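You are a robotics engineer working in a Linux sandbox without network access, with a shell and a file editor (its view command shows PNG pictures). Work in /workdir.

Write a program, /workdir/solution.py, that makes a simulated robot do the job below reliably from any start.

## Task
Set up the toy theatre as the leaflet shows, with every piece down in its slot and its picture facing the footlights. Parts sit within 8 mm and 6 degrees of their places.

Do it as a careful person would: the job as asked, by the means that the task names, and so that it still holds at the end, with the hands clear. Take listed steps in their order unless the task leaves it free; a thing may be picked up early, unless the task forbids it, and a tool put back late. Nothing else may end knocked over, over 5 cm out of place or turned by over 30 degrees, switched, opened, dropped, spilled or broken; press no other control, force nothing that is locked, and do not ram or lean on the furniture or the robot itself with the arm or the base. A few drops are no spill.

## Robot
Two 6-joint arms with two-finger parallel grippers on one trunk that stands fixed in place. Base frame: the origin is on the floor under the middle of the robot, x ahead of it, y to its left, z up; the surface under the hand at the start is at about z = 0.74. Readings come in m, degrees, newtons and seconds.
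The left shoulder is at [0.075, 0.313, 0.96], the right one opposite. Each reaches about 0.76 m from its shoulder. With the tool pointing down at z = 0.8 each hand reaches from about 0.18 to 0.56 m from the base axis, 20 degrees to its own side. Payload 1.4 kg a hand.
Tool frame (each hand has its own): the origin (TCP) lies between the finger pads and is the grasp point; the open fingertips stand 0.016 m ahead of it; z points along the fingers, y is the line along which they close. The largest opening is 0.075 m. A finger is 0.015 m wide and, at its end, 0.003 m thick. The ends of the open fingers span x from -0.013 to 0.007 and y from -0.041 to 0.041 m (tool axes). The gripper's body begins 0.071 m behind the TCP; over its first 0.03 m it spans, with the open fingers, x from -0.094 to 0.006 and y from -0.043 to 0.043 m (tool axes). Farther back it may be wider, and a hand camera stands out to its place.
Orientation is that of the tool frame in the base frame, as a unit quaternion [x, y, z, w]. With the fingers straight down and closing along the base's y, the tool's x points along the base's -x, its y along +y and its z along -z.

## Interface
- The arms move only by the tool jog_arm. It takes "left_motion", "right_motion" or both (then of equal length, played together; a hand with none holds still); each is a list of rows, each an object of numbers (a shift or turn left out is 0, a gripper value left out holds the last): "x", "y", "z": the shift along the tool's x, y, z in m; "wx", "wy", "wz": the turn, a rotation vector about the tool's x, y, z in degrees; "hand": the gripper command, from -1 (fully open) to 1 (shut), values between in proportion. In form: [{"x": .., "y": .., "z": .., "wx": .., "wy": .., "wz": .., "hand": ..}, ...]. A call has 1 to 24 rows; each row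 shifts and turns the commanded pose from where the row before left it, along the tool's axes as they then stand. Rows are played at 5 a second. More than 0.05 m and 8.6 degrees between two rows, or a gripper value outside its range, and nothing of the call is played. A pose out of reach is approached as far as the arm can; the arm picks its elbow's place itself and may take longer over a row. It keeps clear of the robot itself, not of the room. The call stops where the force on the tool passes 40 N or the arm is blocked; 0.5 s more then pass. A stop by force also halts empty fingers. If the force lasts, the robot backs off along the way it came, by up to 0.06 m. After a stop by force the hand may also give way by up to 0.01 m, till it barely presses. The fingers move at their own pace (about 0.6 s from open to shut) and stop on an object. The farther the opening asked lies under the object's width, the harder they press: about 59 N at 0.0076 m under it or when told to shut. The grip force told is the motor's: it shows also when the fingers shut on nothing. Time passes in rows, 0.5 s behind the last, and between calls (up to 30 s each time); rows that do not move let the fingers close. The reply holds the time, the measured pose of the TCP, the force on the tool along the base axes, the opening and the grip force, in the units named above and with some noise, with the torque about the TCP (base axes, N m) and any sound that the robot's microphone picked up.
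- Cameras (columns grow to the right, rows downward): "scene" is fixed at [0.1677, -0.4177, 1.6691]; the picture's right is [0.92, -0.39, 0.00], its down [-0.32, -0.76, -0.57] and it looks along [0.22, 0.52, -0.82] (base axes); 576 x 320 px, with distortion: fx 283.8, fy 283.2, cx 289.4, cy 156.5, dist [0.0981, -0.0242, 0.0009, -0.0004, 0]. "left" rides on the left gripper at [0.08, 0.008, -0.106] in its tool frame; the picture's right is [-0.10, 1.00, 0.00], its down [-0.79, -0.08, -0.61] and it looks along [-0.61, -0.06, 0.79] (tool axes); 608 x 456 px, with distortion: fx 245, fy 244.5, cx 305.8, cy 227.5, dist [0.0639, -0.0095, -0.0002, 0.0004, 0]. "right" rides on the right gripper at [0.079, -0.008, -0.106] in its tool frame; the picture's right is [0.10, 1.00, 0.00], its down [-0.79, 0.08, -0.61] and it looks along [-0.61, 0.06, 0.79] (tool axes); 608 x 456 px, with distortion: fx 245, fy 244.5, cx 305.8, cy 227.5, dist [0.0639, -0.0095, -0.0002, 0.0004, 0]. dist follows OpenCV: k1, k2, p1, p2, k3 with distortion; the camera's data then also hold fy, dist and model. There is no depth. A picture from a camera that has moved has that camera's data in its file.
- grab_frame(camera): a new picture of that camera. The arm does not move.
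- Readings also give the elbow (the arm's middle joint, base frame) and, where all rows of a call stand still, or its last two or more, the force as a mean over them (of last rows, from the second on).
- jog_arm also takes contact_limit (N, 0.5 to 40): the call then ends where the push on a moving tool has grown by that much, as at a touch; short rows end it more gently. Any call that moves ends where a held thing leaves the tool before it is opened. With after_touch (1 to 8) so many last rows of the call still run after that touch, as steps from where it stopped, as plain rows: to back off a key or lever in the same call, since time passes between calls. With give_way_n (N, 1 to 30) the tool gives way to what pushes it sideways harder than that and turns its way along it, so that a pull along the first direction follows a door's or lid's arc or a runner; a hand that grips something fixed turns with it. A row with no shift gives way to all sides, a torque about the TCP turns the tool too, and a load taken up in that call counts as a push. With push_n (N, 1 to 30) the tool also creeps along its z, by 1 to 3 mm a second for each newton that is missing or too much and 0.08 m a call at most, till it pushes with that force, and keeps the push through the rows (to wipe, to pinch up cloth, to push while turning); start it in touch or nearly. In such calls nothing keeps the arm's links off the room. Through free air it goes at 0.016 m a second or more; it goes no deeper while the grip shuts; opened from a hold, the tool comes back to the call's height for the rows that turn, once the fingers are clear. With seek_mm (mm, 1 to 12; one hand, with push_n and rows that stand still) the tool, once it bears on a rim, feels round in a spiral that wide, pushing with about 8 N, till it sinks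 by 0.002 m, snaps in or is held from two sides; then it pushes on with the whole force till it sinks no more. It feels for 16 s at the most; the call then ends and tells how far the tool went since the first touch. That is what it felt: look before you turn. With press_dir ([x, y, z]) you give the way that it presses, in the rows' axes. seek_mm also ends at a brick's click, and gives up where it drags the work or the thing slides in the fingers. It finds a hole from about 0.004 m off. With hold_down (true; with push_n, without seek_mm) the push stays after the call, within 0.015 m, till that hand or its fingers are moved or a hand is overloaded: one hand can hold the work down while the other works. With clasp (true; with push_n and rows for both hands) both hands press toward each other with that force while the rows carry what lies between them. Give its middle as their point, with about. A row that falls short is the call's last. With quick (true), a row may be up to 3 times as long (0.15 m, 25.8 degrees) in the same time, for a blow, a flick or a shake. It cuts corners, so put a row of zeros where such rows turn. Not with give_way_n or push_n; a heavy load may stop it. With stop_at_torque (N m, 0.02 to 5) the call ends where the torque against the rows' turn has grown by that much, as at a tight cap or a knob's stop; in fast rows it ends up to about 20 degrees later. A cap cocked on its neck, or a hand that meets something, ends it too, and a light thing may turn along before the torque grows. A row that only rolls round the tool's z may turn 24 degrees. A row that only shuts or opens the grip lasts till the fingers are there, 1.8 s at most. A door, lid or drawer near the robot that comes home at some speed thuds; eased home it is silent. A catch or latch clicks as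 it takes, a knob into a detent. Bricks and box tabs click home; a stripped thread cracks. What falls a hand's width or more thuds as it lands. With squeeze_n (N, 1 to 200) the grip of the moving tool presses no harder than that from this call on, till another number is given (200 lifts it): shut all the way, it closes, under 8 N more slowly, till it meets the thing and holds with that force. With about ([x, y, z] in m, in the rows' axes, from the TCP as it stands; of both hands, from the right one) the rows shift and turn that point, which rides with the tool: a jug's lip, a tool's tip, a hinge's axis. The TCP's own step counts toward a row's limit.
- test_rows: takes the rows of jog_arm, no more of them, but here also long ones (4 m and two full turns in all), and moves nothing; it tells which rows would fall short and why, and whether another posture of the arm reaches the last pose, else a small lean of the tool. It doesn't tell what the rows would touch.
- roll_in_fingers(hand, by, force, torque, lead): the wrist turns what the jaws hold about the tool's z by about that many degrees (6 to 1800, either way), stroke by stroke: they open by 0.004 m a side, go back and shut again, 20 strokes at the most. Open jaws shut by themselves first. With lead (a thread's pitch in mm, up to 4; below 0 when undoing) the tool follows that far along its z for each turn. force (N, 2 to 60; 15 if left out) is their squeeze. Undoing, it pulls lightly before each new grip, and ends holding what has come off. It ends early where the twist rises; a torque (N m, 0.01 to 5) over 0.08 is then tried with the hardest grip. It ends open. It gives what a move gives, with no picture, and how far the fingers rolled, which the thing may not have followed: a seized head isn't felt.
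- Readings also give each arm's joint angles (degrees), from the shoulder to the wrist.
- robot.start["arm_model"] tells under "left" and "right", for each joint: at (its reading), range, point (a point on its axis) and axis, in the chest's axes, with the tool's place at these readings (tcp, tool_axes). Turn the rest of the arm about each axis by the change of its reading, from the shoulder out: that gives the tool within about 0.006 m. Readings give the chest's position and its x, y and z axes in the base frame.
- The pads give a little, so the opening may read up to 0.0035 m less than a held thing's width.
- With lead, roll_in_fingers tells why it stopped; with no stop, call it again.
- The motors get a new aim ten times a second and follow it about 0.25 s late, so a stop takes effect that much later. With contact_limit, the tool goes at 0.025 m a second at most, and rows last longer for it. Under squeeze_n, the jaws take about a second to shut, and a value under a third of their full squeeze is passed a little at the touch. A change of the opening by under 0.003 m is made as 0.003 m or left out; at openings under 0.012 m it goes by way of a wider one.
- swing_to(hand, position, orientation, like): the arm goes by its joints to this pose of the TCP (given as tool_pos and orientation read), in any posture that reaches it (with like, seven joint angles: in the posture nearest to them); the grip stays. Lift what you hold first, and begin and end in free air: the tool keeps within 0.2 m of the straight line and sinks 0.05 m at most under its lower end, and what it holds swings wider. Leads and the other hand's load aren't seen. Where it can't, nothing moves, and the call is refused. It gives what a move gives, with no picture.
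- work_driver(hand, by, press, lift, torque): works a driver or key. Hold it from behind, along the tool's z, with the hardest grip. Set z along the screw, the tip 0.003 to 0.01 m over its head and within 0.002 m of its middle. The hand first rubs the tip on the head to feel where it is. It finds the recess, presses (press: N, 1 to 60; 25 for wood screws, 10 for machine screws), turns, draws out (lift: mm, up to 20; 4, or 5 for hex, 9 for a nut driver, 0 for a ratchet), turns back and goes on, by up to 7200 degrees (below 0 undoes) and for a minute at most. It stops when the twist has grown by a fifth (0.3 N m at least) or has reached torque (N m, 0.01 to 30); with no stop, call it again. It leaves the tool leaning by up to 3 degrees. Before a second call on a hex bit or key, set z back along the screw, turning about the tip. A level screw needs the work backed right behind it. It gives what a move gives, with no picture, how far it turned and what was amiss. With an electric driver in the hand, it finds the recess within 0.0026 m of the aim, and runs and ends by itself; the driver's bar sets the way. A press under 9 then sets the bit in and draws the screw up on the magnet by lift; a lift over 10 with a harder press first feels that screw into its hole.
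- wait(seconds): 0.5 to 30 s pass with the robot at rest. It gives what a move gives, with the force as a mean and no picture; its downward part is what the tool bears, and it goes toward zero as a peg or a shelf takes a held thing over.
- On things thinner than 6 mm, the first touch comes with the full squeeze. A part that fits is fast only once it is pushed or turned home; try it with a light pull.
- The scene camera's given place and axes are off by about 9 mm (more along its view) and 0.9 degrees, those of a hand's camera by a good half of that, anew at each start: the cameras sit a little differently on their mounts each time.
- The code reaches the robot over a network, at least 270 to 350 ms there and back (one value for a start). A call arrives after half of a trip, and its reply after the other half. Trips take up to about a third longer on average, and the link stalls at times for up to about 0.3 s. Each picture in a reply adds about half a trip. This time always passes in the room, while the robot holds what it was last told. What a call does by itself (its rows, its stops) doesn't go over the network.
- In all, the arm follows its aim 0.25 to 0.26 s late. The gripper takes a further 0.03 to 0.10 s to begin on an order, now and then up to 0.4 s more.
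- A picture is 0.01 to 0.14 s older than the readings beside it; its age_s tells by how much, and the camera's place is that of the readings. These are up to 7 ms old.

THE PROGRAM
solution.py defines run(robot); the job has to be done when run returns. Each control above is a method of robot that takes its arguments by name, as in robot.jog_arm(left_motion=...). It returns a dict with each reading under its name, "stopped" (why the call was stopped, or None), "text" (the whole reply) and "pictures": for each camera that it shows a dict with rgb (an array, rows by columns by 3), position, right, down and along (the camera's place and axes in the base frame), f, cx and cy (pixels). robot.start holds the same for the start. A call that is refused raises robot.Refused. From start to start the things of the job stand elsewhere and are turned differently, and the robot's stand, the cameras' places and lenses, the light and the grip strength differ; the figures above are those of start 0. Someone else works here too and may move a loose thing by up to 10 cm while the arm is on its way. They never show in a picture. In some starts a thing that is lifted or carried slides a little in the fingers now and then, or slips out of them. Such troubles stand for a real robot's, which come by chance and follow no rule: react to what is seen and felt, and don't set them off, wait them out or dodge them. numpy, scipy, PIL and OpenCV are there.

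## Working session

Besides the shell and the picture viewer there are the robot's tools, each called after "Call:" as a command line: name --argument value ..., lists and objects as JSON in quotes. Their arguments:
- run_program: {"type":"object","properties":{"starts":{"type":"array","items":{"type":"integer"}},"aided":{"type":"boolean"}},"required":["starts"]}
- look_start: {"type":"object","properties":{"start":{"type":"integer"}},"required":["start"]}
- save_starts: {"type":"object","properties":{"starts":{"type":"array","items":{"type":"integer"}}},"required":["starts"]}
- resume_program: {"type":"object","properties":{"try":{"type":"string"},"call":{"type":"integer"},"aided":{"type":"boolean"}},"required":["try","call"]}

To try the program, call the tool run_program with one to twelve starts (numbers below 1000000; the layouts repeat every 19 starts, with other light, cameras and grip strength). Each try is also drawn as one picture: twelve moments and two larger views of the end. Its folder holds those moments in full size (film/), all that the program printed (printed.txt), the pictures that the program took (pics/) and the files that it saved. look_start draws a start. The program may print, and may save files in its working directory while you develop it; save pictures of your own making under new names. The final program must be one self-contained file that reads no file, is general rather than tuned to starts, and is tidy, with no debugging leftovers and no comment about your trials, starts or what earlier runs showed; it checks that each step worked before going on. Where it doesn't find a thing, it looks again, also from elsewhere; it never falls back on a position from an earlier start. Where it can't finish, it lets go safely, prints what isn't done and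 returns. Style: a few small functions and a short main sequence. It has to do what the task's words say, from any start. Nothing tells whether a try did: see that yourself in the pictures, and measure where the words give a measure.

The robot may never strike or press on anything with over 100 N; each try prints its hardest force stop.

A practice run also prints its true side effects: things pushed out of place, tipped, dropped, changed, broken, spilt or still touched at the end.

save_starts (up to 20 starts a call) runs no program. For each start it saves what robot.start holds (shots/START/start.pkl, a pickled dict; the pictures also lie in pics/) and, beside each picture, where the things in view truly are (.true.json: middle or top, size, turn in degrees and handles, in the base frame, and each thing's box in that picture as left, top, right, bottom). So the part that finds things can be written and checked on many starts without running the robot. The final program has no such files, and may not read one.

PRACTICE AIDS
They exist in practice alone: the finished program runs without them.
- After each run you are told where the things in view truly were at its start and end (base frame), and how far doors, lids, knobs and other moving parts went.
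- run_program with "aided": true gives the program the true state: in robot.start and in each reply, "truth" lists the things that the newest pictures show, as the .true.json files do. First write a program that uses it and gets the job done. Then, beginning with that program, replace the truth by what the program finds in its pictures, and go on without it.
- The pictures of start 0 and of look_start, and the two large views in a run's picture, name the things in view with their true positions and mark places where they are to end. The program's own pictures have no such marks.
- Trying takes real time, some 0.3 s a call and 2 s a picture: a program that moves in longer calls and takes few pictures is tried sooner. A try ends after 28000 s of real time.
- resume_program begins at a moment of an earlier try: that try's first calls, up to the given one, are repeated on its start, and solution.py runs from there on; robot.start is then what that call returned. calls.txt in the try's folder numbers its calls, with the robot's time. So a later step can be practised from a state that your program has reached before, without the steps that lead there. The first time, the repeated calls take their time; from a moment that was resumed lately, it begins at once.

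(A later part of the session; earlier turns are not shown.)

```bash
cd /workdir && cat src/40_vision.py src/50_motion.py
```

```text
# ---------------------------------------------------------------- matching drawings to pictures

TONES = np.array([[0.2, 0.2, 0.2], [1, -1, 0], [0.4, 0.4, -0.8]], np.float32)
PROFILE = np.arange(-3.5, 4)
SHARP_STEP = np.array([-0.5, -0.2, 0.45, 0.7, 0.45, -0.2, -0.5])
DIRECTIONS = 12
RING = np.exp(np.arange(12) * np.pi / 6 * 1j).view(float).reshape(-1, 2)


def tones(rgb):
    """Lightness, redness and yellowness, whose steps don't depend on exposure or colour cast."""
    return np.log(np.maximum(rgb, 0) + 25) @ TONES.T


def blurred(profiles, pixels):
    kernel = np.exp(-0.5 * ((PROFILE[:, None] - PROFILE) / pixels) ** 2)
    return kernel / kernel.sum(1, keepdims=True) @ profiles


def pick(image, spots):
    """Interpolated values at an array of (column, row) spots."""
    spots = spots.astype(np.float32).reshape(len(spots), -1, 2)
    return cv2.remap(image, spots[..., 0], spots[..., 1], cv2.INTER_LINEAR, borderMode=cv2.BORDER_REPLICATE)


class View:
    """An undistorted picture, with the frame of the camera that took it."""

    def __init__(self, picture, frame):
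        self.frame, self.maps, self.shares = frame, {}, {}
        self.focal, self.centre = np.array([picture['f'], picture['fy']]), np.array([picture['cx'], picture['cy']])
        lens = np.array([[picture['f'], 0, picture['cx']], [0, picture['fy'], picture['cy']], [0, 0, 1]])
        self.size = np.array(picture['rgb'].shape[1::-1])
        across, down = cv2.initUndistortRectifyMap(lens, np.array(picture['dist'], float), None, lens, tuple(self.size), cv2.CV_32FC1)
        self.rgb = cv2.remap(np.float32(picture['rgb']), across, down, cv2.INTER_CUBIC)
        self.tones = tones(self.rgb)
        self.clear = np.uint8((across > 4) & (across < self.size[0] - 5) & (down > 4) & (down < self.size[1] - 5))
        self.clear[[0, -1]] = self.clear[:, [0, -1]] = 0

    def project(self, points):
        """Spots of points given in the camera's axes."""
        return points[..., :2] / np.maximum(points[..., 2:], 0.01) * self.focal + self.centre

    def spots(self, points):
        """Spots of points given in the base's axes."""
        return self.project(carried(inverse(self.frame.pose()), points))

    def rays(self, spots):
        flat = (spots.reshape(-1, 2) - self.centre) / self.focal
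        return np.c_[flat, np.ones(len(flat))] @ self.frame.pose()[:3, :3].T

    def cells(self, spots):
        cells = np.clip(spots + 0.5, 0, self.size - 1).astype(np.int32)
        return cells[..., 1] * self.size[0] + cells[..., 0]

    def shows(self, spots):
        return self.clear.ravel()[self.cells(spots)] > 0

    def in_sight(self, points, reach=np.inf):
        """Which points (base axes) lie in the picture, no farther off than some reach, and behind no known thing."""
        camera = self.frame.pose()
        rays = points - camera[:3, 3]
        depth = rays @ camera[:3, 2]
        return self.shows(self.spots(points)) & (depth > 0.05) & (depth < reach) & (self.frame.scene.cast(camera[:3, 3], rays)[0] > 0.999)

    def cover(self, centres, radii):
        """Leaves out the parts of the picture that lie behind these balls."""
        for point, radius in zip(carried(inverse(self.frame.pose()), centres), radii):
            if point[2] > 0 and norm(point) > radius:
                aside = unit(np.cross(point, [0, 1, 0]))
                ring = RING @ [aside, unit(np.cross(point, aside))] * (radius / np.sqrt(1 - (radius / norm(point)) ** 2) + 2 * MM)
                cv2.fillPoly(self.clear, [cv2.convexHull(np.int32(self.project(point + ring)))], 0)

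    def cover_fingers(self, gap):
        """Leaves out the camera's own fingers and gripper."""
        back = inverse(self.frame.local)
        roots = np.array([(-0.09, gap / 2, -0.072), (0.007, gap / 2 + 0.026, -0.06), (0.007, gap / 2 + 0.026, -0.072)])
        body = np.array([(x, y, z) for x in (-0.09, 0.007) for y in (-0.066, 0.066) for z in (-0.06, -0.1)])
        one, other = finger_outlines(gap)
        for part in (np.vstack([one, roots]), np.vstack([other, roots * [1, -1, 1]]), body):
            hull = cv2.convexHull(np.int32(self.project(carried(back, part))))
            cv2.fillPoly(self.clear, [hull], 0)
            cv2.polylines(self.clear, [hull], True, 0, 9)

    def accept(self, fit):
        """Learns from a fit, and notes how well each thing in it matched. The first thing stands for them all."""
        self.frame.scene.accept(fit.error, fit.covariance)
        for i, thing in enumerate(fit.edges.things):
            weights = fit.edges.weights * (fit.edges.owner == i)
            if weights.sum() > 8:
                self.shares[thing] = np.average(fit.good, weights=weights)
        self.shares[fit.edges.things[0]] = fit.share

    def judge(self, fit, least):
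        """Accepts a fit in which a least share of the edges match; of any other it only notes that share."""
        self.shares[fit.edges.things[0]] = fit.share
        if fit.share > least:
            self.accept(fit)

    def steps_near(self, reach):
        """For each direction and tone, and for steps in any tone, the strongest step of that kind within some pixels."""
        if reach not in self.maps:
            soft = cv2.GaussianBlur(self.tones, (0, 0), 0.8)
            across, down = (cv2.Sobel(soft, cv2.CV_32F, *order, scale=1 / 8) * self.clear[..., None] for order in ((1, 0), (0, 1)))
            size = across ** 2 + down ** 2 + 1e-9
            disc = cv2.getStructuringElement(cv2.MORPH_ELLIPSE, (2 * reach + 1,) * 2)
            maps = []
            for angle in np.arange(DIRECTIONS) * 2 * np.pi / DIRECTIONS:
                step = across * np.float32(np.cos(angle)) + down * np.float32(np.sin(angle))
                step *= step ** 2 / size > 0.8
                kinds = np.uint8(np.clip(np.dstack([step, cv2.transform(np.abs(step), np.ones((1, 3)))]) * 1000, 0, 255))
                maps.append(np.moveaxis(cv2.dilate(kinds, disc), -1, 0).reshape(4, -1))
            self.maps[reach] = np.array(maps).ravel()
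        return self.maps[reach]


class Edges:
    """Points on the edges of some things that a view should show, with the steps in tone expected across them.

    Between bare wood and metal the light decides the step. Such edges are `plain`: any sharp step will do for them.
    """

    def __init__(self, view, things, spacing=3.0):
        self.view, self.things, self.scene = view, things, view.frame.scene
        lines = [thing.shape.edges((inverse(thing.pose()) @ view.frame.pose())[:3, 3]) for thing in things]
        self.owner = np.concatenate([np.full(len(points), i) for i, (points, _) in enumerate(lines)])
        self.own_points, ways = (np.vstack(x) for x in zip(*lines))
        points = self.points()
        self.spots = view.project(points)
        course = view.project(self.points(ways * 0.001)) - self.spots
        self.normals = unit(course[:, ::-1] * [1, -1])
        self.steps, self.plain, self.weights = np.zeros((len(points), 7, 3)), np.zeros(len(points), bool), np.zeros(len(points))
        seen = (points[:, 2] > 0.03) & view.shows(self.spots)
        self.keep(seen & (np.diff(np.floor(np.cumsum(norm(course) * seen) / spacing), prepend=0) > 0))
        if len(self.owner):
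            self.expect()

    def __len__(self):
        return len(self.owner)

    def keep(self, chosen):
        for name in ('owner', 'own_points', 'spots', 'normals', 'steps', 'plain', 'weights'):
            setattr(self, name, getattr(self, name)[chosen])

    def points(self, shift=0):
        """The points in the camera's axes, as things stand now."""
        back = inverse(self.view.frame.pose())
        poses = np.array([back @ thing.pose() for thing in self.things])[self.owner]
        return np.einsum('nij,nj->ni', poses[:, :3, :3], self.own_points + shift) + poses[:, :3, 3]

    def inks(self):
        """The inks across each edge, and whether the edge itself is in plain sight."""
        rays = self.view.rays(self.spots[:, None] + PROFILE[:, None] * self.normals[:, None])
        depth, ink = (x.reshape(len(self), -1) for x in self.scene.cast(self.view.frame.pose()[:3, 3], rays))
        own = self.points()[:, 2]
        return ink, (depth[:, 3:5].max(1) > own * 0.985) & (depth[:, 3:5].min(1) > own * 0.95)

    def expect(self):
        ink, in_sight = self.inks()
        grey = PALETTE[ink] @ np.array([[0.3], [0.59], [0.11]])
        colours = blurred(grey, 0.85) + blurred(PALETTE[ink] - grey, 1.4)
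        self.steps = np.diff(tones(colours), axis=1) * np.exp(-np.arange(-3, 4) ** 2 / 10)[:, None]
        shiny = np.array([thing.shape is LAMP for thing in self.things])[self.owner]
        self.plain = np.isin(ink, UNPAINTED).all(1) | (ink == INK['unknown']).any(1) | shiny
        self.weights = np.where(self.plain, 0.5, np.clip(norm(self.steps[:, 3]) / 0.12, 0, 1) ** 2)
        self.keep(in_sight & (ink[:, 3] != ink[:, 4]) & (self.weights > 0.06))

    def drift(self):
        """How each point moves in the camera's axes, and its spot in the picture, with the scene's errors."""
        camera, points = self.view.frame.pose(), self.points()
        against = self.view.frame.twists()
        twists = np.array([adjoint(inverse(camera)) @ (thing.twists() - against) for thing in self.things])[self.owner]
        moves = twists[:, :3] + np.cross(twists[:, 3:], points[:, :, None], axis=1)
        slopes = moves[:, :2] - (points[:, :2] / points[:, 2:])[..., None] * moves[:, 2:]
        return moves, slopes * (self.view.focal / points[:, 2:])[..., None]

    def match(self, reach):
        """For each point: how far along its normal the expected step lies in the picture, and whether it was found."""
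        spots = self.view.project(self.points())
        offsets = np.arange(-reach - 4.5, reach + 5)
        line = spots[:, None] + offsets[:, None] * self.normals[:, None]
        aside = self.normals[:, None, ::-1] * [1, -1]
        steps = np.diff(sum(pick(self.view.tones, line + k * aside) for k in (-1, 0, 1)) / 3, axis=1)
        windows = np.lib.stride_tricks.sliding_window_view(steps, 7, axis=1)
        size = (self.steps ** 2).sum((1, 2))[:, None] + 1e-12
        gain = np.einsum('nsct,ntc->ns', windows, self.steps) / size
        likeness = gain / np.sqrt((windows ** 2 @ np.exp(-np.arange(-3, 4) ** 2 / 5)).sum(2) / size + 0.08)
        middle = windows[self.plain][..., 3]
        sharp = np.clip((windows[self.plain] @ SHARP_STEP * unit(middle)).sum(-1), 0, 1.5 * norm(middle))
        gain[self.plain], likeness[self.plain] = sharp, sharp / (sharp + 0.012)
        before, at, after = gain[:, :-2], gain[:, 1:-1], gain[:, 2:]
        shifts = np.arange(-reach, reach + 1)
        merit = np.where((at >= before) & (at >= after) & (at < 4), likeness[:, 1:-1], 0)
        best = np.arange(len(self)), np.argmax(merit - 0.25 * np.abs(shifts) / reach, 1)
        fine = 0.5 * (after - before)[best] / np.maximum((2 * at - before - after)[best], 1e-6)
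        return shifts[best[1]] + np.clip(fine, -1, 1), merit[best] > 0.68


class FingerEdges(Edges):
    """The outline of a camera's own open fingers."""

    def inks(self):
        return np.tile(np.where(PROFILE > 0, INK['pine'], INK['finger']), (len(self), 1)), np.ones(len(self), bool)


def hunt(edges, tries=1500, count=1):
    """Corrections, among those that the uncertainty allows, under which the edges fall near steps of their kind."""
    scene, view = edges.scene, edges.view
    few = RNG.permutation(len(edges))[:160]
    points, steps = edges.points()[few], np.c_[edges.steps[few, 3] * ~edges.plain[few, None], 0.09 * edges.plain[few]]
    moves, slopes = (x[few] for x in edges.drift())
    sizes, ways = np.linalg.eigh(scene.covariance)
    root = ways * np.sqrt(np.maximum(sizes, 0))
    _, pixels, modes = np.linalg.svd(slopes.reshape(-1, len(root)) @ root / np.sqrt(len(few)), full_matrices=False)
    modes, pixels = root @ modes[pixels > 0.7].T, pixels[pixels > 0.7]
    if not len(pixels) or pixels[0] < 1.2:
        return [0 * scene.error]
    moves = np.float32(moves @ modes).reshape(-1, len(pixels)).T
    heading = np.arctan2(edges.normals[few, 1], edges.normals[few, 0])[:, None] + np.pi * (steps < 0)
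    layers = (np.round(heading * DIRECTIONS / (2 * np.pi)).astype(np.int32) % DIRECTIONS * 4 + np.arange(4)) * view.clear.size
    enough = np.float32(np.minimum(450 * np.abs(steps), 150) + 1)
    weights = np.float32(steps ** 2 / (steps ** 2).sum(1, keepdims=True) / enough)
    guesses = RNG.standard_normal((tries, len(pixels)))
    for reach in [r for r in (7, 7, 4, 4, 2, 2) if r < 1.7 * pixels[0] or r == 2]:
        cells = view.cells(view.project(np.float32(points) + (np.float32(guesses) @ moves).reshape(len(guesses), -1, 3)))
        found = (np.minimum(view.steps_near(reach)[cells[..., None] + layers], enough) * weights).sum(2)
        scores = ((found - 0.35) * view.clear.ravel()[cells]) @ edges.weights[few] / edges.weights[few].sum() - 0.003 * (guesses ** 2).sum(1)
        ranked = guesses[np.argsort(-scores)]
        best = ranked[:40]
        guesses = np.vstack([best, np.repeat(best, 20, 0) + RNG.standard_normal((800, len(pixels))) * np.minimum(0.6, 0.6 * reach / pixels)])
    chosen = []
    for guess in ranked[:200]:
        if len(chosen) < count and all(norm((guess - other) * pixels) > 8 for other in chosen):
            chosen.append(guess)
    return [modes @ guess for guess in chosen]


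def refine(view, things, start, kind=Edges):
    """Fits things to a view from a trial correction on. Tells how many of their edge points then match; absorbs nothing."""
    scene = view.frame.scene
    scene.error, fit = start, None
    for reaches in ((5, 3), (3, 2, 2)):
        edges = kind(view, things)
        if len(edges) < 12:
            fit = None
            break
        for reach in reaches:
            shifts, found = edges.match(reach)
            slopes = np.einsum('na,nas->ns', edges.normals, edges.drift()[1])
            noise = 1 + edges.plain + (0.7 * MM * view.focal[0] / edges.points()[:, 2]) ** 2
            error = scene.error
            for _ in range(3):
                left = shifts - slopes @ (error - scene.error)
                error, covariance = scene.solve(slopes, shifts, found / noise / (1 + (left / (0.45 * reach)) ** 2) ** 2)
            scene.error = error
        fit = SimpleNamespace(error=error, covariance=covariance, edges=edges, good=found & (np.abs(left) < 0.7 + 0.3 * np.sqrt(noise)))
        fit.share, fit.merit = np.average(fit.good, weights=edges.weights), (fit.good - 0.35) @ edges.weights
    scene.error = 0 * start
    return fit


def best_fit(view, things, tries=1500, count=1, kind=Edges):
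    edges = kind(view, things)
    if len(edges) < 12:
        return None
    fits = [refine(view, things, start, kind) for start in hunt(edges, tries, count)]
    return max((fit for fit in fits if fit), key=lambda fit: fit.merit, default=None)


def best_match(view, thing, axes, doubts, enough):
    """Fits a thing under growing doubts about its pose, till a share of its edges match. To have moved farther takes more proof."""
    scene = view.frame.scene
    before, best = scene.state(), None
    for deviation in doubts:
        if best is None or best.share < enough:
            thing.doubt(deviation, axes)
            fit = best_fit(view, scene.with_riders(thing), count=3 if deviation.any() else 1)
            scene.restore(before)
            if fit and (best is None or fit.merit > best.merit + 3 + 0.1 * fit.edges.weights.sum()):
                best = fit
    return best


# ---------------------------------------------------------------- moving an arm

AJAR = 0.017
BACK_OFF = rigid((0, 0, -0.035))


class Trouble(Exception):
    """A step didn't go as planned."""


class Servo:
    """Each joint rests short of its command by a bias and a friction band; both are learnt from move to move."""

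    def __init__(self):
        self.values = np.c_[np.zeros(6), [0.3, 0.8, 0.4, 0.3, 0.4, 0.5]] * DEG
        self.covariance = np.tile(np.diag([0.4, 0.07]) ** 2, (6, 1, 1)) * DEG ** 2

    def lead(self, ways):
        return self.values[:, 0] + self.values[:, 1] * ways

    def doubt(self, deviation):
        self.covariance[:, 0, 0] += deviation ** 2

    def learn(self, ways, short, scatter):
        slopes = np.c_[np.ones(6), ways]
        gain = np.einsum('jab,jb->ja', self.covariance, slopes)
        total = (gain * slopes).sum(1) + (scatter + 0.5 * (1 - np.abs(ways)) * self.values[:, 1]) ** 2
        self.values = self.values + gain * ((short - self.lead(ways)) / total)[:, None]
        self.covariance = self.covariance - gain[:, :, None] * gain[:, None] / total[:, None, None]


class Arm:
    def __init__(self, robot, scene, side):
        self.robot, self.scene, self.side = robot, scene, side
        self.link = Linkage(scene, side, read_posture(side, robot.start))
        self.camera = Frame(scene, self.link, camera_mount(side), spread(np.array([3, 3, 8]), 0.3))
        self.servo, self.aim = Servo(), self.link.q
        self.reading, self.load, self.setbacks, self.calibrated = robot.start, None, 0, False

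    @property
    def q(self):
        return self.link.q

    @property
    def gap(self):
        return self.reading[self.side + '_finger_gap']

    def grip(self):
        """The tool's pose in the axes of its load, and the load's width."""
        return inverse(self.load.local), self.gap + MM

    def pose(self, q=None):
        """True tool poses at read postures."""
        return self.link.foot.pose() @ tool_pose(self.side, (self.q if q is None else q) + self.link.offsets())

    def reach(self, poses):
        """Read postures for true tool poses."""
        return joint_angles(self.side, inverse(self.link.foot.pose()) @ poses) - self.link.offsets()

    def room(self, q):
        return np.minimum(joint_room(q), joint_room(q + self.link.offsets()))

    def balls(self, q=None, gap=None, link_room=0):
        centres, radii = arm_balls(self.side, (self.q if q is None else q) + self.link.offsets(), self.gap if gap is None else gap)
        radii[-LINK_BALLS:] += link_room
        return carried(self.link.foot.pose(), centres), radii

    def jog(self, rows, may_stop=False, **options):
        try:
            self.reading = self.robot.jog_arm(**{self.side + '_motion': rows}, **options)
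        except self.robot.Refused as refusal:
            raise Trouble(f'a move was refused: {refusal}')
        self.link.went_to(read_posture(self.side, self.reading))
        if self.reading['stopped'] or 'out of reach' in self.reading['text']:
            self.lose_aim()
            if not may_stop:
                raise Trouble(f'the {self.side} arm was stopped: {self.reading["stopped"] or "out of reach"}')

    def lose_aim(self):
        self.aim = self.q
        self.servo.doubt(0.5 * DEG)

    def follow(self, postures, free=True, **options):
        """Goes through the postures, one a row. Joints are led by what their friction holds back."""
        postures = np.vstack([self.q, postures])
        ways, aims = np.zeros(6), [self.aim]
        for before, after in zip(postures, postures[1:]):
            ways = np.clip(ways + (after - before) / (0.1 * DEG), -1, 1)
            aims.append(np.clip(after + self.servo.lead(ways), JOINT_LOW + 0.3 * DEG, JOINT_HIGH - 0.3 * DEG))
        rows = [row for a, b in zip(aims, aims[1:]) for row in self.rows(a, b)]
        for first in range(0, len(rows), 24):
            self.jog(rows[first:first + 24], **options)
        self.aim = aims[-1]
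        self.servo.doubt(0.05 * DEG)
        if free:
            self.servo.learn(ways, self.aim - self.q, 0.25 * DEG + 0.25 * min(norm(postures[-1] - postures[-2]), DEG))

    def rows(self, a, b):
        step = twist_between(tool_pose(self.side, a), tool_pose(self.side, b))
        if norm(step[:3]) > 0.049 or norm(step[3:]) > 8.4 * DEG:
            return self.rows(a, (a + b) / 2) + self.rows((a + b) / 2, b)
        return [dict(zip(('x', 'y', 'z', 'wx', 'wy', 'wz'), map(float, [*step[:3], *step[3:] / DEG])))]

    def line(self, goals, step=0.008, **options):
        """Takes the tool in straight lines through true poses."""
        poses = [self.pose()]
        for goal in np.reshape(goals, (-1, 4, 4)):
            start, way = poses[-1], twist_between(poses[-1], goal)
            count = int(max(norm(way[:3]), 0.15 * norm(way[3:])) / step) + 1
            poses += [start @ rigid(way[:3] * t, way[3:] * t) for t in np.arange(1, count + 1) / count]
        postures = self.reach(np.array(poses[1:]))
        if joint_room(postures).min() < min(-1 * DEG, joint_room(self.q)):
            raise Trouble(f'a short move is beyond the {self.side} arm')
        self.follow(postures, **options)

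    def set_gap(self, gap):
        self.jog([{'hand': float(1 - 2 * min(gap / OPEN, 1))}])

    def release(self):
        """Opens the fingers, and draws them back if the arm has room for that."""
        self.load = None
        self.set_gap(self.gap + MM + AJAR)
        self.servo.doubt(0.15 * DEG)
        if self.room(self.reach(self.pose() @ BACK_OFF)) > 0:
            self.line(self.pose() @ BACK_OFF, 0.006)
```

```bash
cd /workdir && cat src/60_paths.py src/70_looking.py
```

```text
# ---------------------------------------------------------------- free ways

MARGIN = 0.025


def shifted(poses, shift):
    out = np.array(poses)
    out[..., :3, 3] += shift
    return out


class NoWay(Trouble):
    """No free way was found."""


def gap_between(balls, other_balls):
    return (cdist(balls[0].reshape(-1, 3), other_balls[0]) - balls[1][:, None] - other_balls[1]).min()


class Space:
    """How far an arm, with what it holds, stays from everything else."""

    def __init__(self, arm, other=None, gap=None, without=None, also=None):
        """`also` is a second posture of the other arm to keep clear of. A thing that is left out isn't carried either."""
        self.arm, self.gap, self.extra, self.others = arm, arm.gap if gap is None else gap, None, None
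        if arm.load and arm.load is not without:
            points, radii = arm.load.shape.balls()
            self.extra = carried(arm.load.local, points), radii
        self.solids = [(thing.shape, thing.pose()) for thing in arm.scene.things.values() if thing not in (without, arm.load)] + [STAND, POLE]
        if other:
            centres, radii = Space(other).balls(np.array([other.q] if also is None else [other.q, also]), LINK_ROOM)
            self.others = centres.reshape(-1, 3), np.tile(radii, len(centres))
            self.screen = other.balls(other.q if also is None else also)

    def balls(self, q, link_room=0):
        centres, radii = self.arm.balls(q, self.gap, link_room)
        if self.extra is None:
            return centres, radii
        poses = self.arm.pose(q)
        held = self.extra[0] @ np.swapaxes(poses[:, :3, :3], 1, 2) + poses[:, None, :3, 3]
        return np.concatenate([centres, held], 1), np.r_[radii, self.extra[1]]

    def gaps(self, q, cap=MARGIN * 1.6):
        """For each posture and ball, its distance from the nearest obstacle, up to a cap."""
        centres, radii = self.balls(np.atleast_2d(q))
        points, sizes = centres.reshape(-1, 3), np.tile(radii, len(centres))
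        low, high = self.arm.scene.table.room()
        gaps = np.minimum(np.minimum(points - low, high - points).min(1) - sizes, cap)
        for shape, pose in self.solids:
            local = (points - pose[:3, 3]) @ pose[:3, :3]
            near = np.flatnonzero(np.maximum(shape.low - local, local - shape.high).max(1) < sizes + cap)
            gaps[near] = np.minimum(gaps[near], shape.distance(local[near]) - sizes[near])
        if self.others is not None:
            near = np.flatnonzero(np.maximum(self.others[0].min(0) - points, points - self.others[0].max(0)).max(1) < sizes + cap + 0.05)
            gaps[near] = np.minimum(gaps[near], (cdist(points[near], self.others[0]) - self.others[1]).min(1) - sizes[near])
        gaps = gaps.reshape(len(centres), -1)
        hand = len(hand_balls(0))
        tips = np.r_[np.arange(0, hand, 5), hand - 1, np.arange(hand + LINK_BALLS, len(radii), 2)]
        links = hand + np.arange(3, LINK_BALLS)
        own = norm(centres[:, tips, None] - centres[:, None, links]) - radii[links] - radii[tips, None]
        gaps[:, tips] = np.minimum(gaps[:, tips], own.min(2) + 0.01)
        return gaps

    def clearance(self, q):
        q = np.atleast_2d(q)
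        return np.concatenate([self.gaps(q[i:i + 400]).min(1) for i in range(0, len(q), 400)] or [[]])


LEVERS = np.array([0.5, 0.5, 0.45, 0.35, 0.25, 0.2])


def between(a, b, step=0.012):
    count = int(norm((b - a) * LEVERS) / step) + 1
    return a + (b - a) * (np.arange(1, count + 1) / count)[:, None]


def way_out(space, q):
    """Small steps from a tight place into the open, always away from what is nearest."""
    arm, path = space.arm, [q]
    gaps = space.gaps(q)[0]
    for _ in range(45):
        if gaps.min() >= MARGIN:
            break
        shifts = 0.008 * unit(np.vstack([UP, -arm.pose(path[-1])[:3, 2], RNG.standard_normal((50, 3)) + 0.5 * UP]))
        tries = np.vstack([arm.reach(shifted(np.tile(arm.pose(path[-1]), (len(shifts), 1, 1)), shifts)),
                           path[-1] + 0.01 * unit(RNG.standard_normal((30, 6))) / LEVERS])
        tries = tries[(arm.room(tries) > min(2 * DEG, arm.room(path[-1]))) & (norm((tries - path[-1]) * LEVERS) < 0.05)]
        if not len(tries):
            break
        options = space.gaps(tries)
        crowding = (np.maximum(1.4 * MARGIN - np.vstack([options, gaps]), 0) ** 3).sum(1)
        crowding[:-1][options.min(1) < gaps.min() - 0.5 * MM] = np.inf
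        best = np.argmin(crowding)
        if best == len(tries):
            break
        path.append(tries[best])
        gaps = options[best]
    return path, gaps.min()


def connect(space, start, goal, margin, rounds):
    """Grows two random trees of postures until they meet."""
    def grow(tree, target):
        nearest = int(np.argmin(norm((np.array([q for q, _ in tree]) - target) * LEVERS)))
        steps = between(tree[nearest][0], target, 0.02)
        count = int(np.argmin(np.r_[(space.clearance(steps) >= margin) & (joint_room(steps) >= room), False]))
        for q in steps[:count][::-5][::-1]:
            tree.append((q, nearest))
            nearest = len(tree) - 1
        return count == len(steps), nearest

    def trace(tree, index):
        return [] if index is None else trace(tree, tree[index][1]) + [tree[index][0]]

    trees, target = ([(start, None)], [(goal, None)]), start
    room = min(0, joint_room(start), joint_room(goal))
    for turn in range(rounds):
        one, other = trees[turn % 2], trees[1 - turn % 2]
        mine = grow(one, target)[1]
        met, theirs = grow(other, one[mine][0])
        if met:
            path = trace(one, mine) + trace(other, theirs)[::-1]
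            return path[::-1] if turn % 2 else path
        middle = start + (goal - start) * RNG.uniform() + np.array([0, -15, -10, 0, 0, 0]) * DEG
        target = np.clip(middle + RNG.standard_normal(6) * RNG.uniform(8, 45) * DEG, JOINT_LOW + 5 * DEG, JOINT_HIGH - 5 * DEG)
    return None


def find_path(space, start, goal):
    """Closely spaced postures from start to goal that keep as far from things as the two ends allow."""
    (leave, left), (arrive, arrived) = way_out(space, start), way_out(space, goal)
    for margin, rounds in ((min(0.9 * MARGIN, left, arrived) - MM, 300), (min(0.5 * MARGIN, left, arrived) - 2 * MM, 1000)):
        middle = connect(space, leave[-1], arrive[-1], max(margin, 3 * MM), rounds)
        if middle:
            break
    else:
        raise NoWay(f'no free way for the {space.arm.side} arm')
    ends = [(q, clear - MM) for q, clear in zip((start, goal), space.clearance([start, goal]))]
    corners = leave + middle + arrive[::-1]
    path, at = [], 0
    while at < len(corners) - 1:
        for ahead in np.unique(np.geomspace(1, len(corners) - 1 - at, 12).round().astype(int))[::-1] + at:
            steps = between(corners[at], corners[ahead], 0.008)
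            need = np.min([clear + 0.15 * norm((steps - q) * LEVERS) for q, clear in ends] + [np.full(len(steps), margin)], 0)
            if ahead == at + 1 or ((space.clearance(steps) >= need) & (joint_room(steps) >= min(0, joint_room(start)))).all():
                break
        path, at = path + list(steps), ahead


def kept_low(space, path):
    """Straightens stretches of a path at random, so that the load goes no higher than it has to."""
    def heights(q):
        return (arm.pose(q) @ arm.load.local)[:, 2] @ np.r_[arm.load.shape.middle, 1] - TABLE_Z

    def steps(q):
        return norm(np.diff(q, axis=0) * LEVERS)

    def bulge(values):
        return RNG.choice([0.2, 0.5, 1]) * (values - np.linspace(values[0], values[-1], len(values)))

    arm, path, clear = space.arm, path.copy(), space.clearance(path)
    for turn in range(3 * len(path) * (len(path) > 4)):
        stretch = slice(*np.sort(RNG.choice(len(path), 2, replace=False)) + [0, 1])
        old = path[stretch]
        new = old - bulge(old) if turn % 2 else arm.reach(shifted(arm.pose(old), -bulge(heights(old))[:, None] * UP))
        gain = steps(old) @ heights(old)[1:] - steps(new) @ heights(new)[1:]
        if gain > 1e-4 and steps(new).max() < 0.015 and (arm.room(new) >= np.minimum(arm.room(old), 4 * DEG) - 1e-6).all():
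            gaps = space.clearance(new)
            if (gaps >= np.minimum(clear[stretch], 1.3 * MARGIN) - 1e-6).all():
                path[stretch], clear[stretch] = new, gaps
    return path


def travel(arm, other, goal):
    """Takes an arm to a posture by a free way; the more slowly the nearer it passes things, and gently with a load."""
    space = Space(arm, other)
    path = find_path(space, arm.q, goal)
    if arm.load:
        path = kept_low(space, path)
    pace = np.clip(1.2 * space.clearance(path), 0.012, 0.03 if arm.load else 0.045)
    pace = np.min([np.roll(pace, k) for k in range(-3, 4)], 0)
    pace[-3:] = np.minimum(pace[-3:], 0.02)
    time = np.r_[0, np.cumsum(norm(np.diff(np.vstack([arm.q, path]), axis=0) * LEVERS) / pace)]
    rows = np.linspace(0, time[-1], int(time[-1]) + 2)[1:]
    arm.follow(np.array([np.interp(rows, time, np.r_[arm.q[j], path[:, j]]) for j in range(6)]).T)



# ---------------------------------------------------------------- looking

IN_SLOT = spread([0.5, 0.3, 0.3], [0.8, 0.3, 0.4])
LEVEL = spread(0.3, 0.05)
LIKELY = {'stage': (0.43, 0.05, np.arange(0, 360, 20)), 'left holder': (0.42, 0.39, np.arange(-130, -49, 20)),
          'right holder': (0.42, -0.3, np.arange(-130, -49, 20)), 'leaflet': (0.66, 0.03, [-105, -90, -75])}
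NUDGES = sliding(0, 0), sliding(8, 4)
SLIPS = [spread([shift, 0, shift], [0, turn, 0]) for shift, turn in ((0.7, 0.8), (4, 6), (8, 18))]
BULB_HEIGHTS = {TABLE_Z: LAMP.PEG + LAMP.BULB, **{TABLE_Z - BOARDS[name].back: LAMP.BULB for name in ('stage', *HOLDERS)}}
BARE = UNPAINTED + [INK['oak_side'], INK['hole']]


def calibrate_mount(arm, view):
    """Finds where a hand's camera sits from where it sees the open fingers."""
    outlines = finger_outlines(arm.gap)
    lines = along_lines(np.vstack([x[:-1] for x in outlines]), np.vstack([x[1:] for x in outlines]), 0.7 * MM)
    fingers = SimpleNamespace(shape=SimpleNamespace(edges=lambda eye: lines), pose=arm.link.pose, twists=arm.link.twists)
    fit = best_fit(view, [fingers], count=3, kind=FingerEdges)
    if fit and fit.share > 0.5:
        arm.scene.accept(fit.error, fit.covariance)
    return bool(fit and fit.share > 0.5)


def put_loose(scene, name, pose):
    """Puts a thing at a pose of its own. A holder that is new comes with its pieces."""
    new = name not in scene.things
    thing = scene.place(name, SHAPES[name], None, pose, LEVEL)
    for piece_name, piece in CUTOUTS.items():
        if new and piece.stock[0] == name:
            scene.place(piece_name, piece.shape, thing, standing(*piece.stock[1:]), IN_SLOT)
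    return thing


def search(view, name, poses, deviation, least, tries=5000):
    """Searches a view for a loose thing around each of some poses. Keeps the result only if it is convincing."""
    scene = view.frame.scene
    before, best = scene.state(), None
    for pose in poses:
        thing = put_loose(scene, name, pose)
        thing.doubt(deviation, rigid(carried(pose, thing.shape.middle)))
        fit = best_fit(view, scene.with_riders(thing), tries, count=2)
        if fit and (best is None or fit.merit > best[0].merit):
            best = fit, pose
    found = best is not None and best[0].share > 0.68 and best[0].merit > least
    if found:
        put_loose(scene, name, best[1])
        view.accept(best[0])
    else:
        scene.restore(before)
    return found


def search_board(view, name):
    """Searches for a board around where it was last seen, or where such boards stand."""
    board = view.frame.scene.things.get(name)
    if board:
        (x, y, _), right = board.pose()[:3, 3], board.pose()[:3, 0]
        turns = np.arctan2(right[1], right[0]) / DEG + np.arange(-30, 31, 15)
    else:
        x, y, turns = LIKELY[name]
    return search(view, name, [board_pose(name, x, y, turn * DEG) for turn in turns], sliding(65, 7), 22 if name == 'leaflet' else 36)


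def ground_level(scene, points):
    """The height of the table, or of the board, under each point."""
    level = np.full(points.shape[:-1], TABLE_Z)
    for board in (scene.things[name] for name in ('stage', *HOLDERS) if name in scene.things):
        over = (np.abs(carried(inverse(board.pose()), points)[..., :2]) < board.shape.high[:2]).all(-1)
        level[over] = TABLE_Z - board.shape.back
    return level


def on_level(eye, rays, z):
    return eye + rays * ((z - eye[2]) / np.minimum(rays[..., 2], -1e-6))[..., None]


def over_ground(scene, points, height):
    return np.c_[points[:, :2], ground_level(scene, points) + height]


def pale_blobs(view):
    """Pale blobs where bare wood should show. For each radius in pixels: their spots, contrasts and the depths of that wood."""
    pale = view.tones @ np.float32([0.25, -1, -0.35])
    for radius in (2.2, 3.2, 4.7, 7, 10):
        core = cv2.GaussianBlur(pale, (0, 0), 0.4 * radius)
        blob = core - cv2.GaussianBlur(pale, (0, 0), 1.5 * radius)
        spots = np.argwhere((blob > 0.06) & (blob == cv2.dilate(blob, np.ones((5, 5)))) & (view.clear > 0))[:, ::-1].astype(float)
        if len(spots):
            around = spots[:, None] + 2.1 * radius * RING
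            contrast = pick(core, spots)[:, 0] - np.percentile(pick(core, around), 75, axis=1)
            depth, inks = view.frame.scene.cast(view.frame.pose()[:3, 3], view.rays(np.concatenate([spots[:, None], around], 1)))
            bare = np.isin(inks, BARE).reshape(len(spots), -1)
            good = bare[:, 0] & (bare.mean(1) > 0.6) & view.shows(around).all(1) & (contrast > 0.13)
            yield radius, spots[good], contrast[good], depth.reshape(bare.shape)[good, 0]


def bulbs(view):
    """What may be bulbs in a view, the plainest first: their contrast, and their place if the footlight stands upright."""
    camera, found = view.frame.pose(), []
    for (radius, spots, contrast, behind), (level, height) in product(pale_blobs(view), BULB_HEIGHTS.items()):
        places = on_level(camera[:3, 3], view.rays(spots), level + height)
        depth = carried(inverse(camera), places)[:, 2].clip(0.01)
        size = view.focal[0] * LAMP.BULB_RADIUS / depth / radius
        good = (size > 0.7) & (size < 1.55) & (depth < behind) & (ground_level(view.frame.scene, places) >= level)
        found += zip(contrast[good], places[good])
    return sorted(found, key=lambda pair: -pair[0])


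def search_lamp(view, name, places):
    """Fits a footlight, standing or lying, to one of the bulbs that a view shows."""
    eye, poses = view.frame.pose()[:3, 3], []
    for place in places:
        level = min(BULB_HEIGHTS, key=lambda level: abs(level + BULB_HEIGHTS[level] - place[2]))
        lying = on_level(eye, place - eye, level + LAMP.RADIUS)
        poses += [rigid(place, (np.pi / 2, 0, 0))] + [rigid(lying, (0, 0, turn * DEG)) for turn in range(0, 360, 20)]
    return search(view, name, [pose @ rigid((0, -LAMP.BULB, 0)) for pose in poses], sliding(3, 8), 7.5, 400)


def viewpoint(space, points, facings, distance):
    """How well a hand's camera can see the points, from one of the ways they face, and the free posture from which it does."""
    def worth(cameras):
        offsets = points - cameras[:, None, :3, 3]
        local = offsets @ cameras[:, :3, :3]
        flat = local[..., :2] / np.maximum(local[..., 2:], 0.001)
        inside = np.clip(8 * np.minimum(0.95 - np.abs(flat[..., 0]), 0.33 - np.abs(flat[..., 1] + 0.5)), 0, 1)
        square = (np.clip(-unit(offsets) @ unit(facings).T, 0, 0.75) / 0.75 * norm(facings)).max(-1)
        return inside * square * np.minimum(distance / norm(offsets), 1), offsets

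    arm, facings, count = space.arm, np.atleast_2d(facings), 30000
    back = unit(facings[RNG.integers(len(facings), size=count)] + 0.7 * RNG.standard_normal((count, 3)) + 0.4 * UP)
    aims = points.mean(0) + (points[RNG.integers(len(points), size=count)] - points.mean(0)) * RNG.uniform(size=(count, 1))
    right = unit(np.cross(back, RNG.standard_normal((count, 3))))
    cameras = np.tile(np.eye(4), (count, 1, 1))
    cameras[:, :3] = np.stack([right, np.cross(right, back), -back, aims + back * distance * RNG.uniform(0.9, 2, (count, 1))], -1)
    postures = np.vstack([arm.q, arm.reach(cameras @ rigid(turn=(-27 * DEG, 0, 0)) @ inverse(arm.camera.local))])
    postures = postures[arm.room(postures) > 6 * DEG][:2500]
    worths, offsets = worth(arm.pose(postures) @ arm.camera.local)
    effort = 1 - 0.12 * norm((postures - arm.q) * LEVERS)
    ranked = np.argsort(-worths.mean(1) * effort)[:1500]
    free = (space.clearance(postures[ranked]) > 1.2 * MARGIN) & (space.balls(postures[ranked])[0][..., 2].min(1) > TABLE_Z + 0.07)
    best = 0, arm.q
    for i in ranked[free]:
        if worths[i].mean() * effort[i] <= best[0]:
            break
        eye, rays = points[0] - offsets[i, 0], offsets[i]
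        seen = worths[i] * (arm.scene.cast(eye, rays)[0] > 0.93) * ~behind_balls(eye, rays, *space.screen)
        best = max(best, (seen.mean() * effort[i], postures[i]), key=lambda option: option[0])
    return best


def behind_balls(eye, rays, centres, radii):
    along = np.clip(rays @ (centres - eye).T / (rays * rays).sum(1)[:, None], 0, 1)
    return (norm(eye + along[..., None] * rays[:, None] - centres) < radii).any(1)


class Workshop:
    """The robot, and all that is known of its surroundings."""

    def __init__(self, robot):
        self.robot, self.scene = robot, Scene()
        self.things, self.table = self.scene.things, self.scene.table
        self.lost, self.homes, self.last_places = set(BOARDS), {}, {}
        self.bulbs, self.visited, self.seen = [], [], np.zeros(len(Table.GRID))
        self.arms = {side: Arm(robot, self.scene, side) for side in SIDES}
        self.mast = Frame(self.scene, None, np.eye(4), np.zeros(6))
        self.overhead = Frame(self.scene, self.mast, np.eye(4), spread([5, 5, 10], 0.6))

    def other(self, arm):
        return next(other for other in self.arms.values() if other is not arm)

    def holding(self, thing):
        return next((arm for arm in self.arms.values() if arm.load is thing), None)

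    def watcher(self, arm):
        """The arm whose camera measures this arm's load: a cutout is seen edge on from the hand that holds it."""
        return arm if arm.load.shape is LAMP else self.other(arm)

    def view(self, camera, picture=None):
        picture = picture or self.robot.grab_frame(camera=camera)['pictures'][camera]
        arm = self.arms.get(camera)
        if arm:
            arm.link.went_to(joint_angles(camera, camera_pose(picture) @ inverse(camera_mount(camera))))
            view = View(picture, arm.camera)
            arm.calibrated = arm.calibrated or (arm.load is None and calibrate_mount(arm, view))
            view.cover_fingers(arm.gap)
        else:
            self.mast.local = camera_pose(picture)
            view = View(picture, self.overhead)
        for other in self.arms.values():
            if other is not arm:
                view.cover(*other.balls())
        return view

    def look(self, camera, picture=None):
        """Takes a picture and learns from it. The view that is returned tells how well each thing matched."""
        view = self.view(camera, picture)
        free = [thing for thing in self.things.values() if thing.parent is None]
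        weights = [Edges(view, self.scene.with_riders(thing)).weights.sum() for thing in free]
        for weight, thing in sorted(zip(weights, free), key=lambda pair: (pair[1].name == 'leaflet', -pair[0])):
            if thing.name == 'leaflet':
                thing.doubt(spread(2, 0.4))
            if weight > 10 and thing.name not in self.lost:
                self.match_loose(view, thing, weight)
        for name in BOARDS:
            if name in self.lost and search_board(view, name):
                self.found(self.things[name])
        for arm in self.arms.values():
            if arm.load and (camera in (self.watcher(arm).side, self.other(arm).side) or camera == arm.side and arm.gap > 0.01):
                self.match_load(view, arm)
        self.table.learn(view)
        if any(name not in self.things for name in LAMPS):
            self.bulbs += bulbs(view)
        if any(name not in self.things for name in (*LAMPS, *CUTOUTS)):
            self.seen += view.in_sight(over_ground(self.scene, Table.GRID, 0.012), 0.5)
        return view

    def match_loose(self, view, thing, weight):
        """A board that should be in plain sight and isn't, though no fallen cutout can be hiding it, has been moved."""
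        fit = best_match(view, thing, rigid(thing.pose()[:3, 3]), NUDGES[:1 + (weight > 20)], 0.7)
        if fit:
            view.judge(fit, 0.6)
            if thing.name in BOARDS and weight > 70 and fit.share < 0.45 and all(name in self.things for name in CUTOUTS):
                self.lost.add(thing.name)

    def match_load(self, view, arm):
        fit = best_match(view, arm.load, arm.pose(), SLIPS, 0.8)
        if fit and fit.edges.weights.sum() > (6 if arm.load.shape is LAMP else 25):
            view.judge(fit, 0.55)

    def unseen(self):
        """The free spots of the table's grid that no picture has shown closely enough to find a thing there."""
        spots = over_ground(self.scene, Table.GRID, 0.012)
        taken = np.any([thing.shape.distance(carried(inverse(thing.pose()), spots)) < 0.012 for thing in self.things.values()], 0)
        return np.flatnonzero(self.table.within_reach() & (self.seen < 1) & ~taken)

    def found(self, board):
        """A board's home is where it stood before the robot slid it, unless someone else has put it elsewhere since."""
        self.lost.remove(board.name)
        if board.name in self.homes and norm(board.pose()[:3, 3] - self.homes[board.name][:3, 3]) > 0.06:
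            del self.homes[board.name]

    def lose(self, thing):
        if thing.name in BOARDS:
            self.lost.add(thing.name)
        else:
            del self.things[thing.name]
            self.last_places[thing.name] = place = carried(thing.pose(), thing.shape.middle)
            self.bulbs, self.visited, self.seen[:] = [(0.4, over_ground(self.scene, place[None], LAMP.BULB)[0])], [], 0

    def go(self, arm, q):
        """Takes an arm to a posture. The other one, if it is in the way, makes room first."""
        other = self.other(arm)
        if not other.load and gap_between(Space(arm).balls(q[None]), other.balls(link_room=LINK_ROOM)) < 1.2 * MARGIN:
            self.rest(other, q)
        try:
            travel(arm, other, q)
        except NoWay:
            if other.load:
                raise
            self.rest(other, q)
            travel(arm, other, q)

    def rest(self, arm, others_goal=None, swings=(25, 45, 5, -20)):
        """Parks an arm high up on its own side."""
        other = self.other(arm)
        space = Space(arm, other, also=others_goal)
        options = np.array([[SIDES[arm.side] * swing, lift, 100, 70, 0, 0] for lift in (-12, -25) for swing in swings]) * DEG
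        travel(arm, other, options[np.argmax(np.minimum(space.clearance(options), 1.5 * MARGIN))])

    def free_arms(self):
        return [arm for arm in self.arms.values() if arm.load is None]

    def watch(self, arms, points, facings, distance, others_goal=None):
        """Takes the hand that can see some points best to where it does, and looks."""
        options = [(*viewpoint(Space(arm, self.other(arm), also=others_goal), points, facings, distance), arm) for arm in arms]
        _, q, arm = max(options, key=lambda option: option[0])
        if np.abs(q - arm.q).max() > DEG:
            travel(arm, self.other(arm), q)
        return self.look(arm.side)
```

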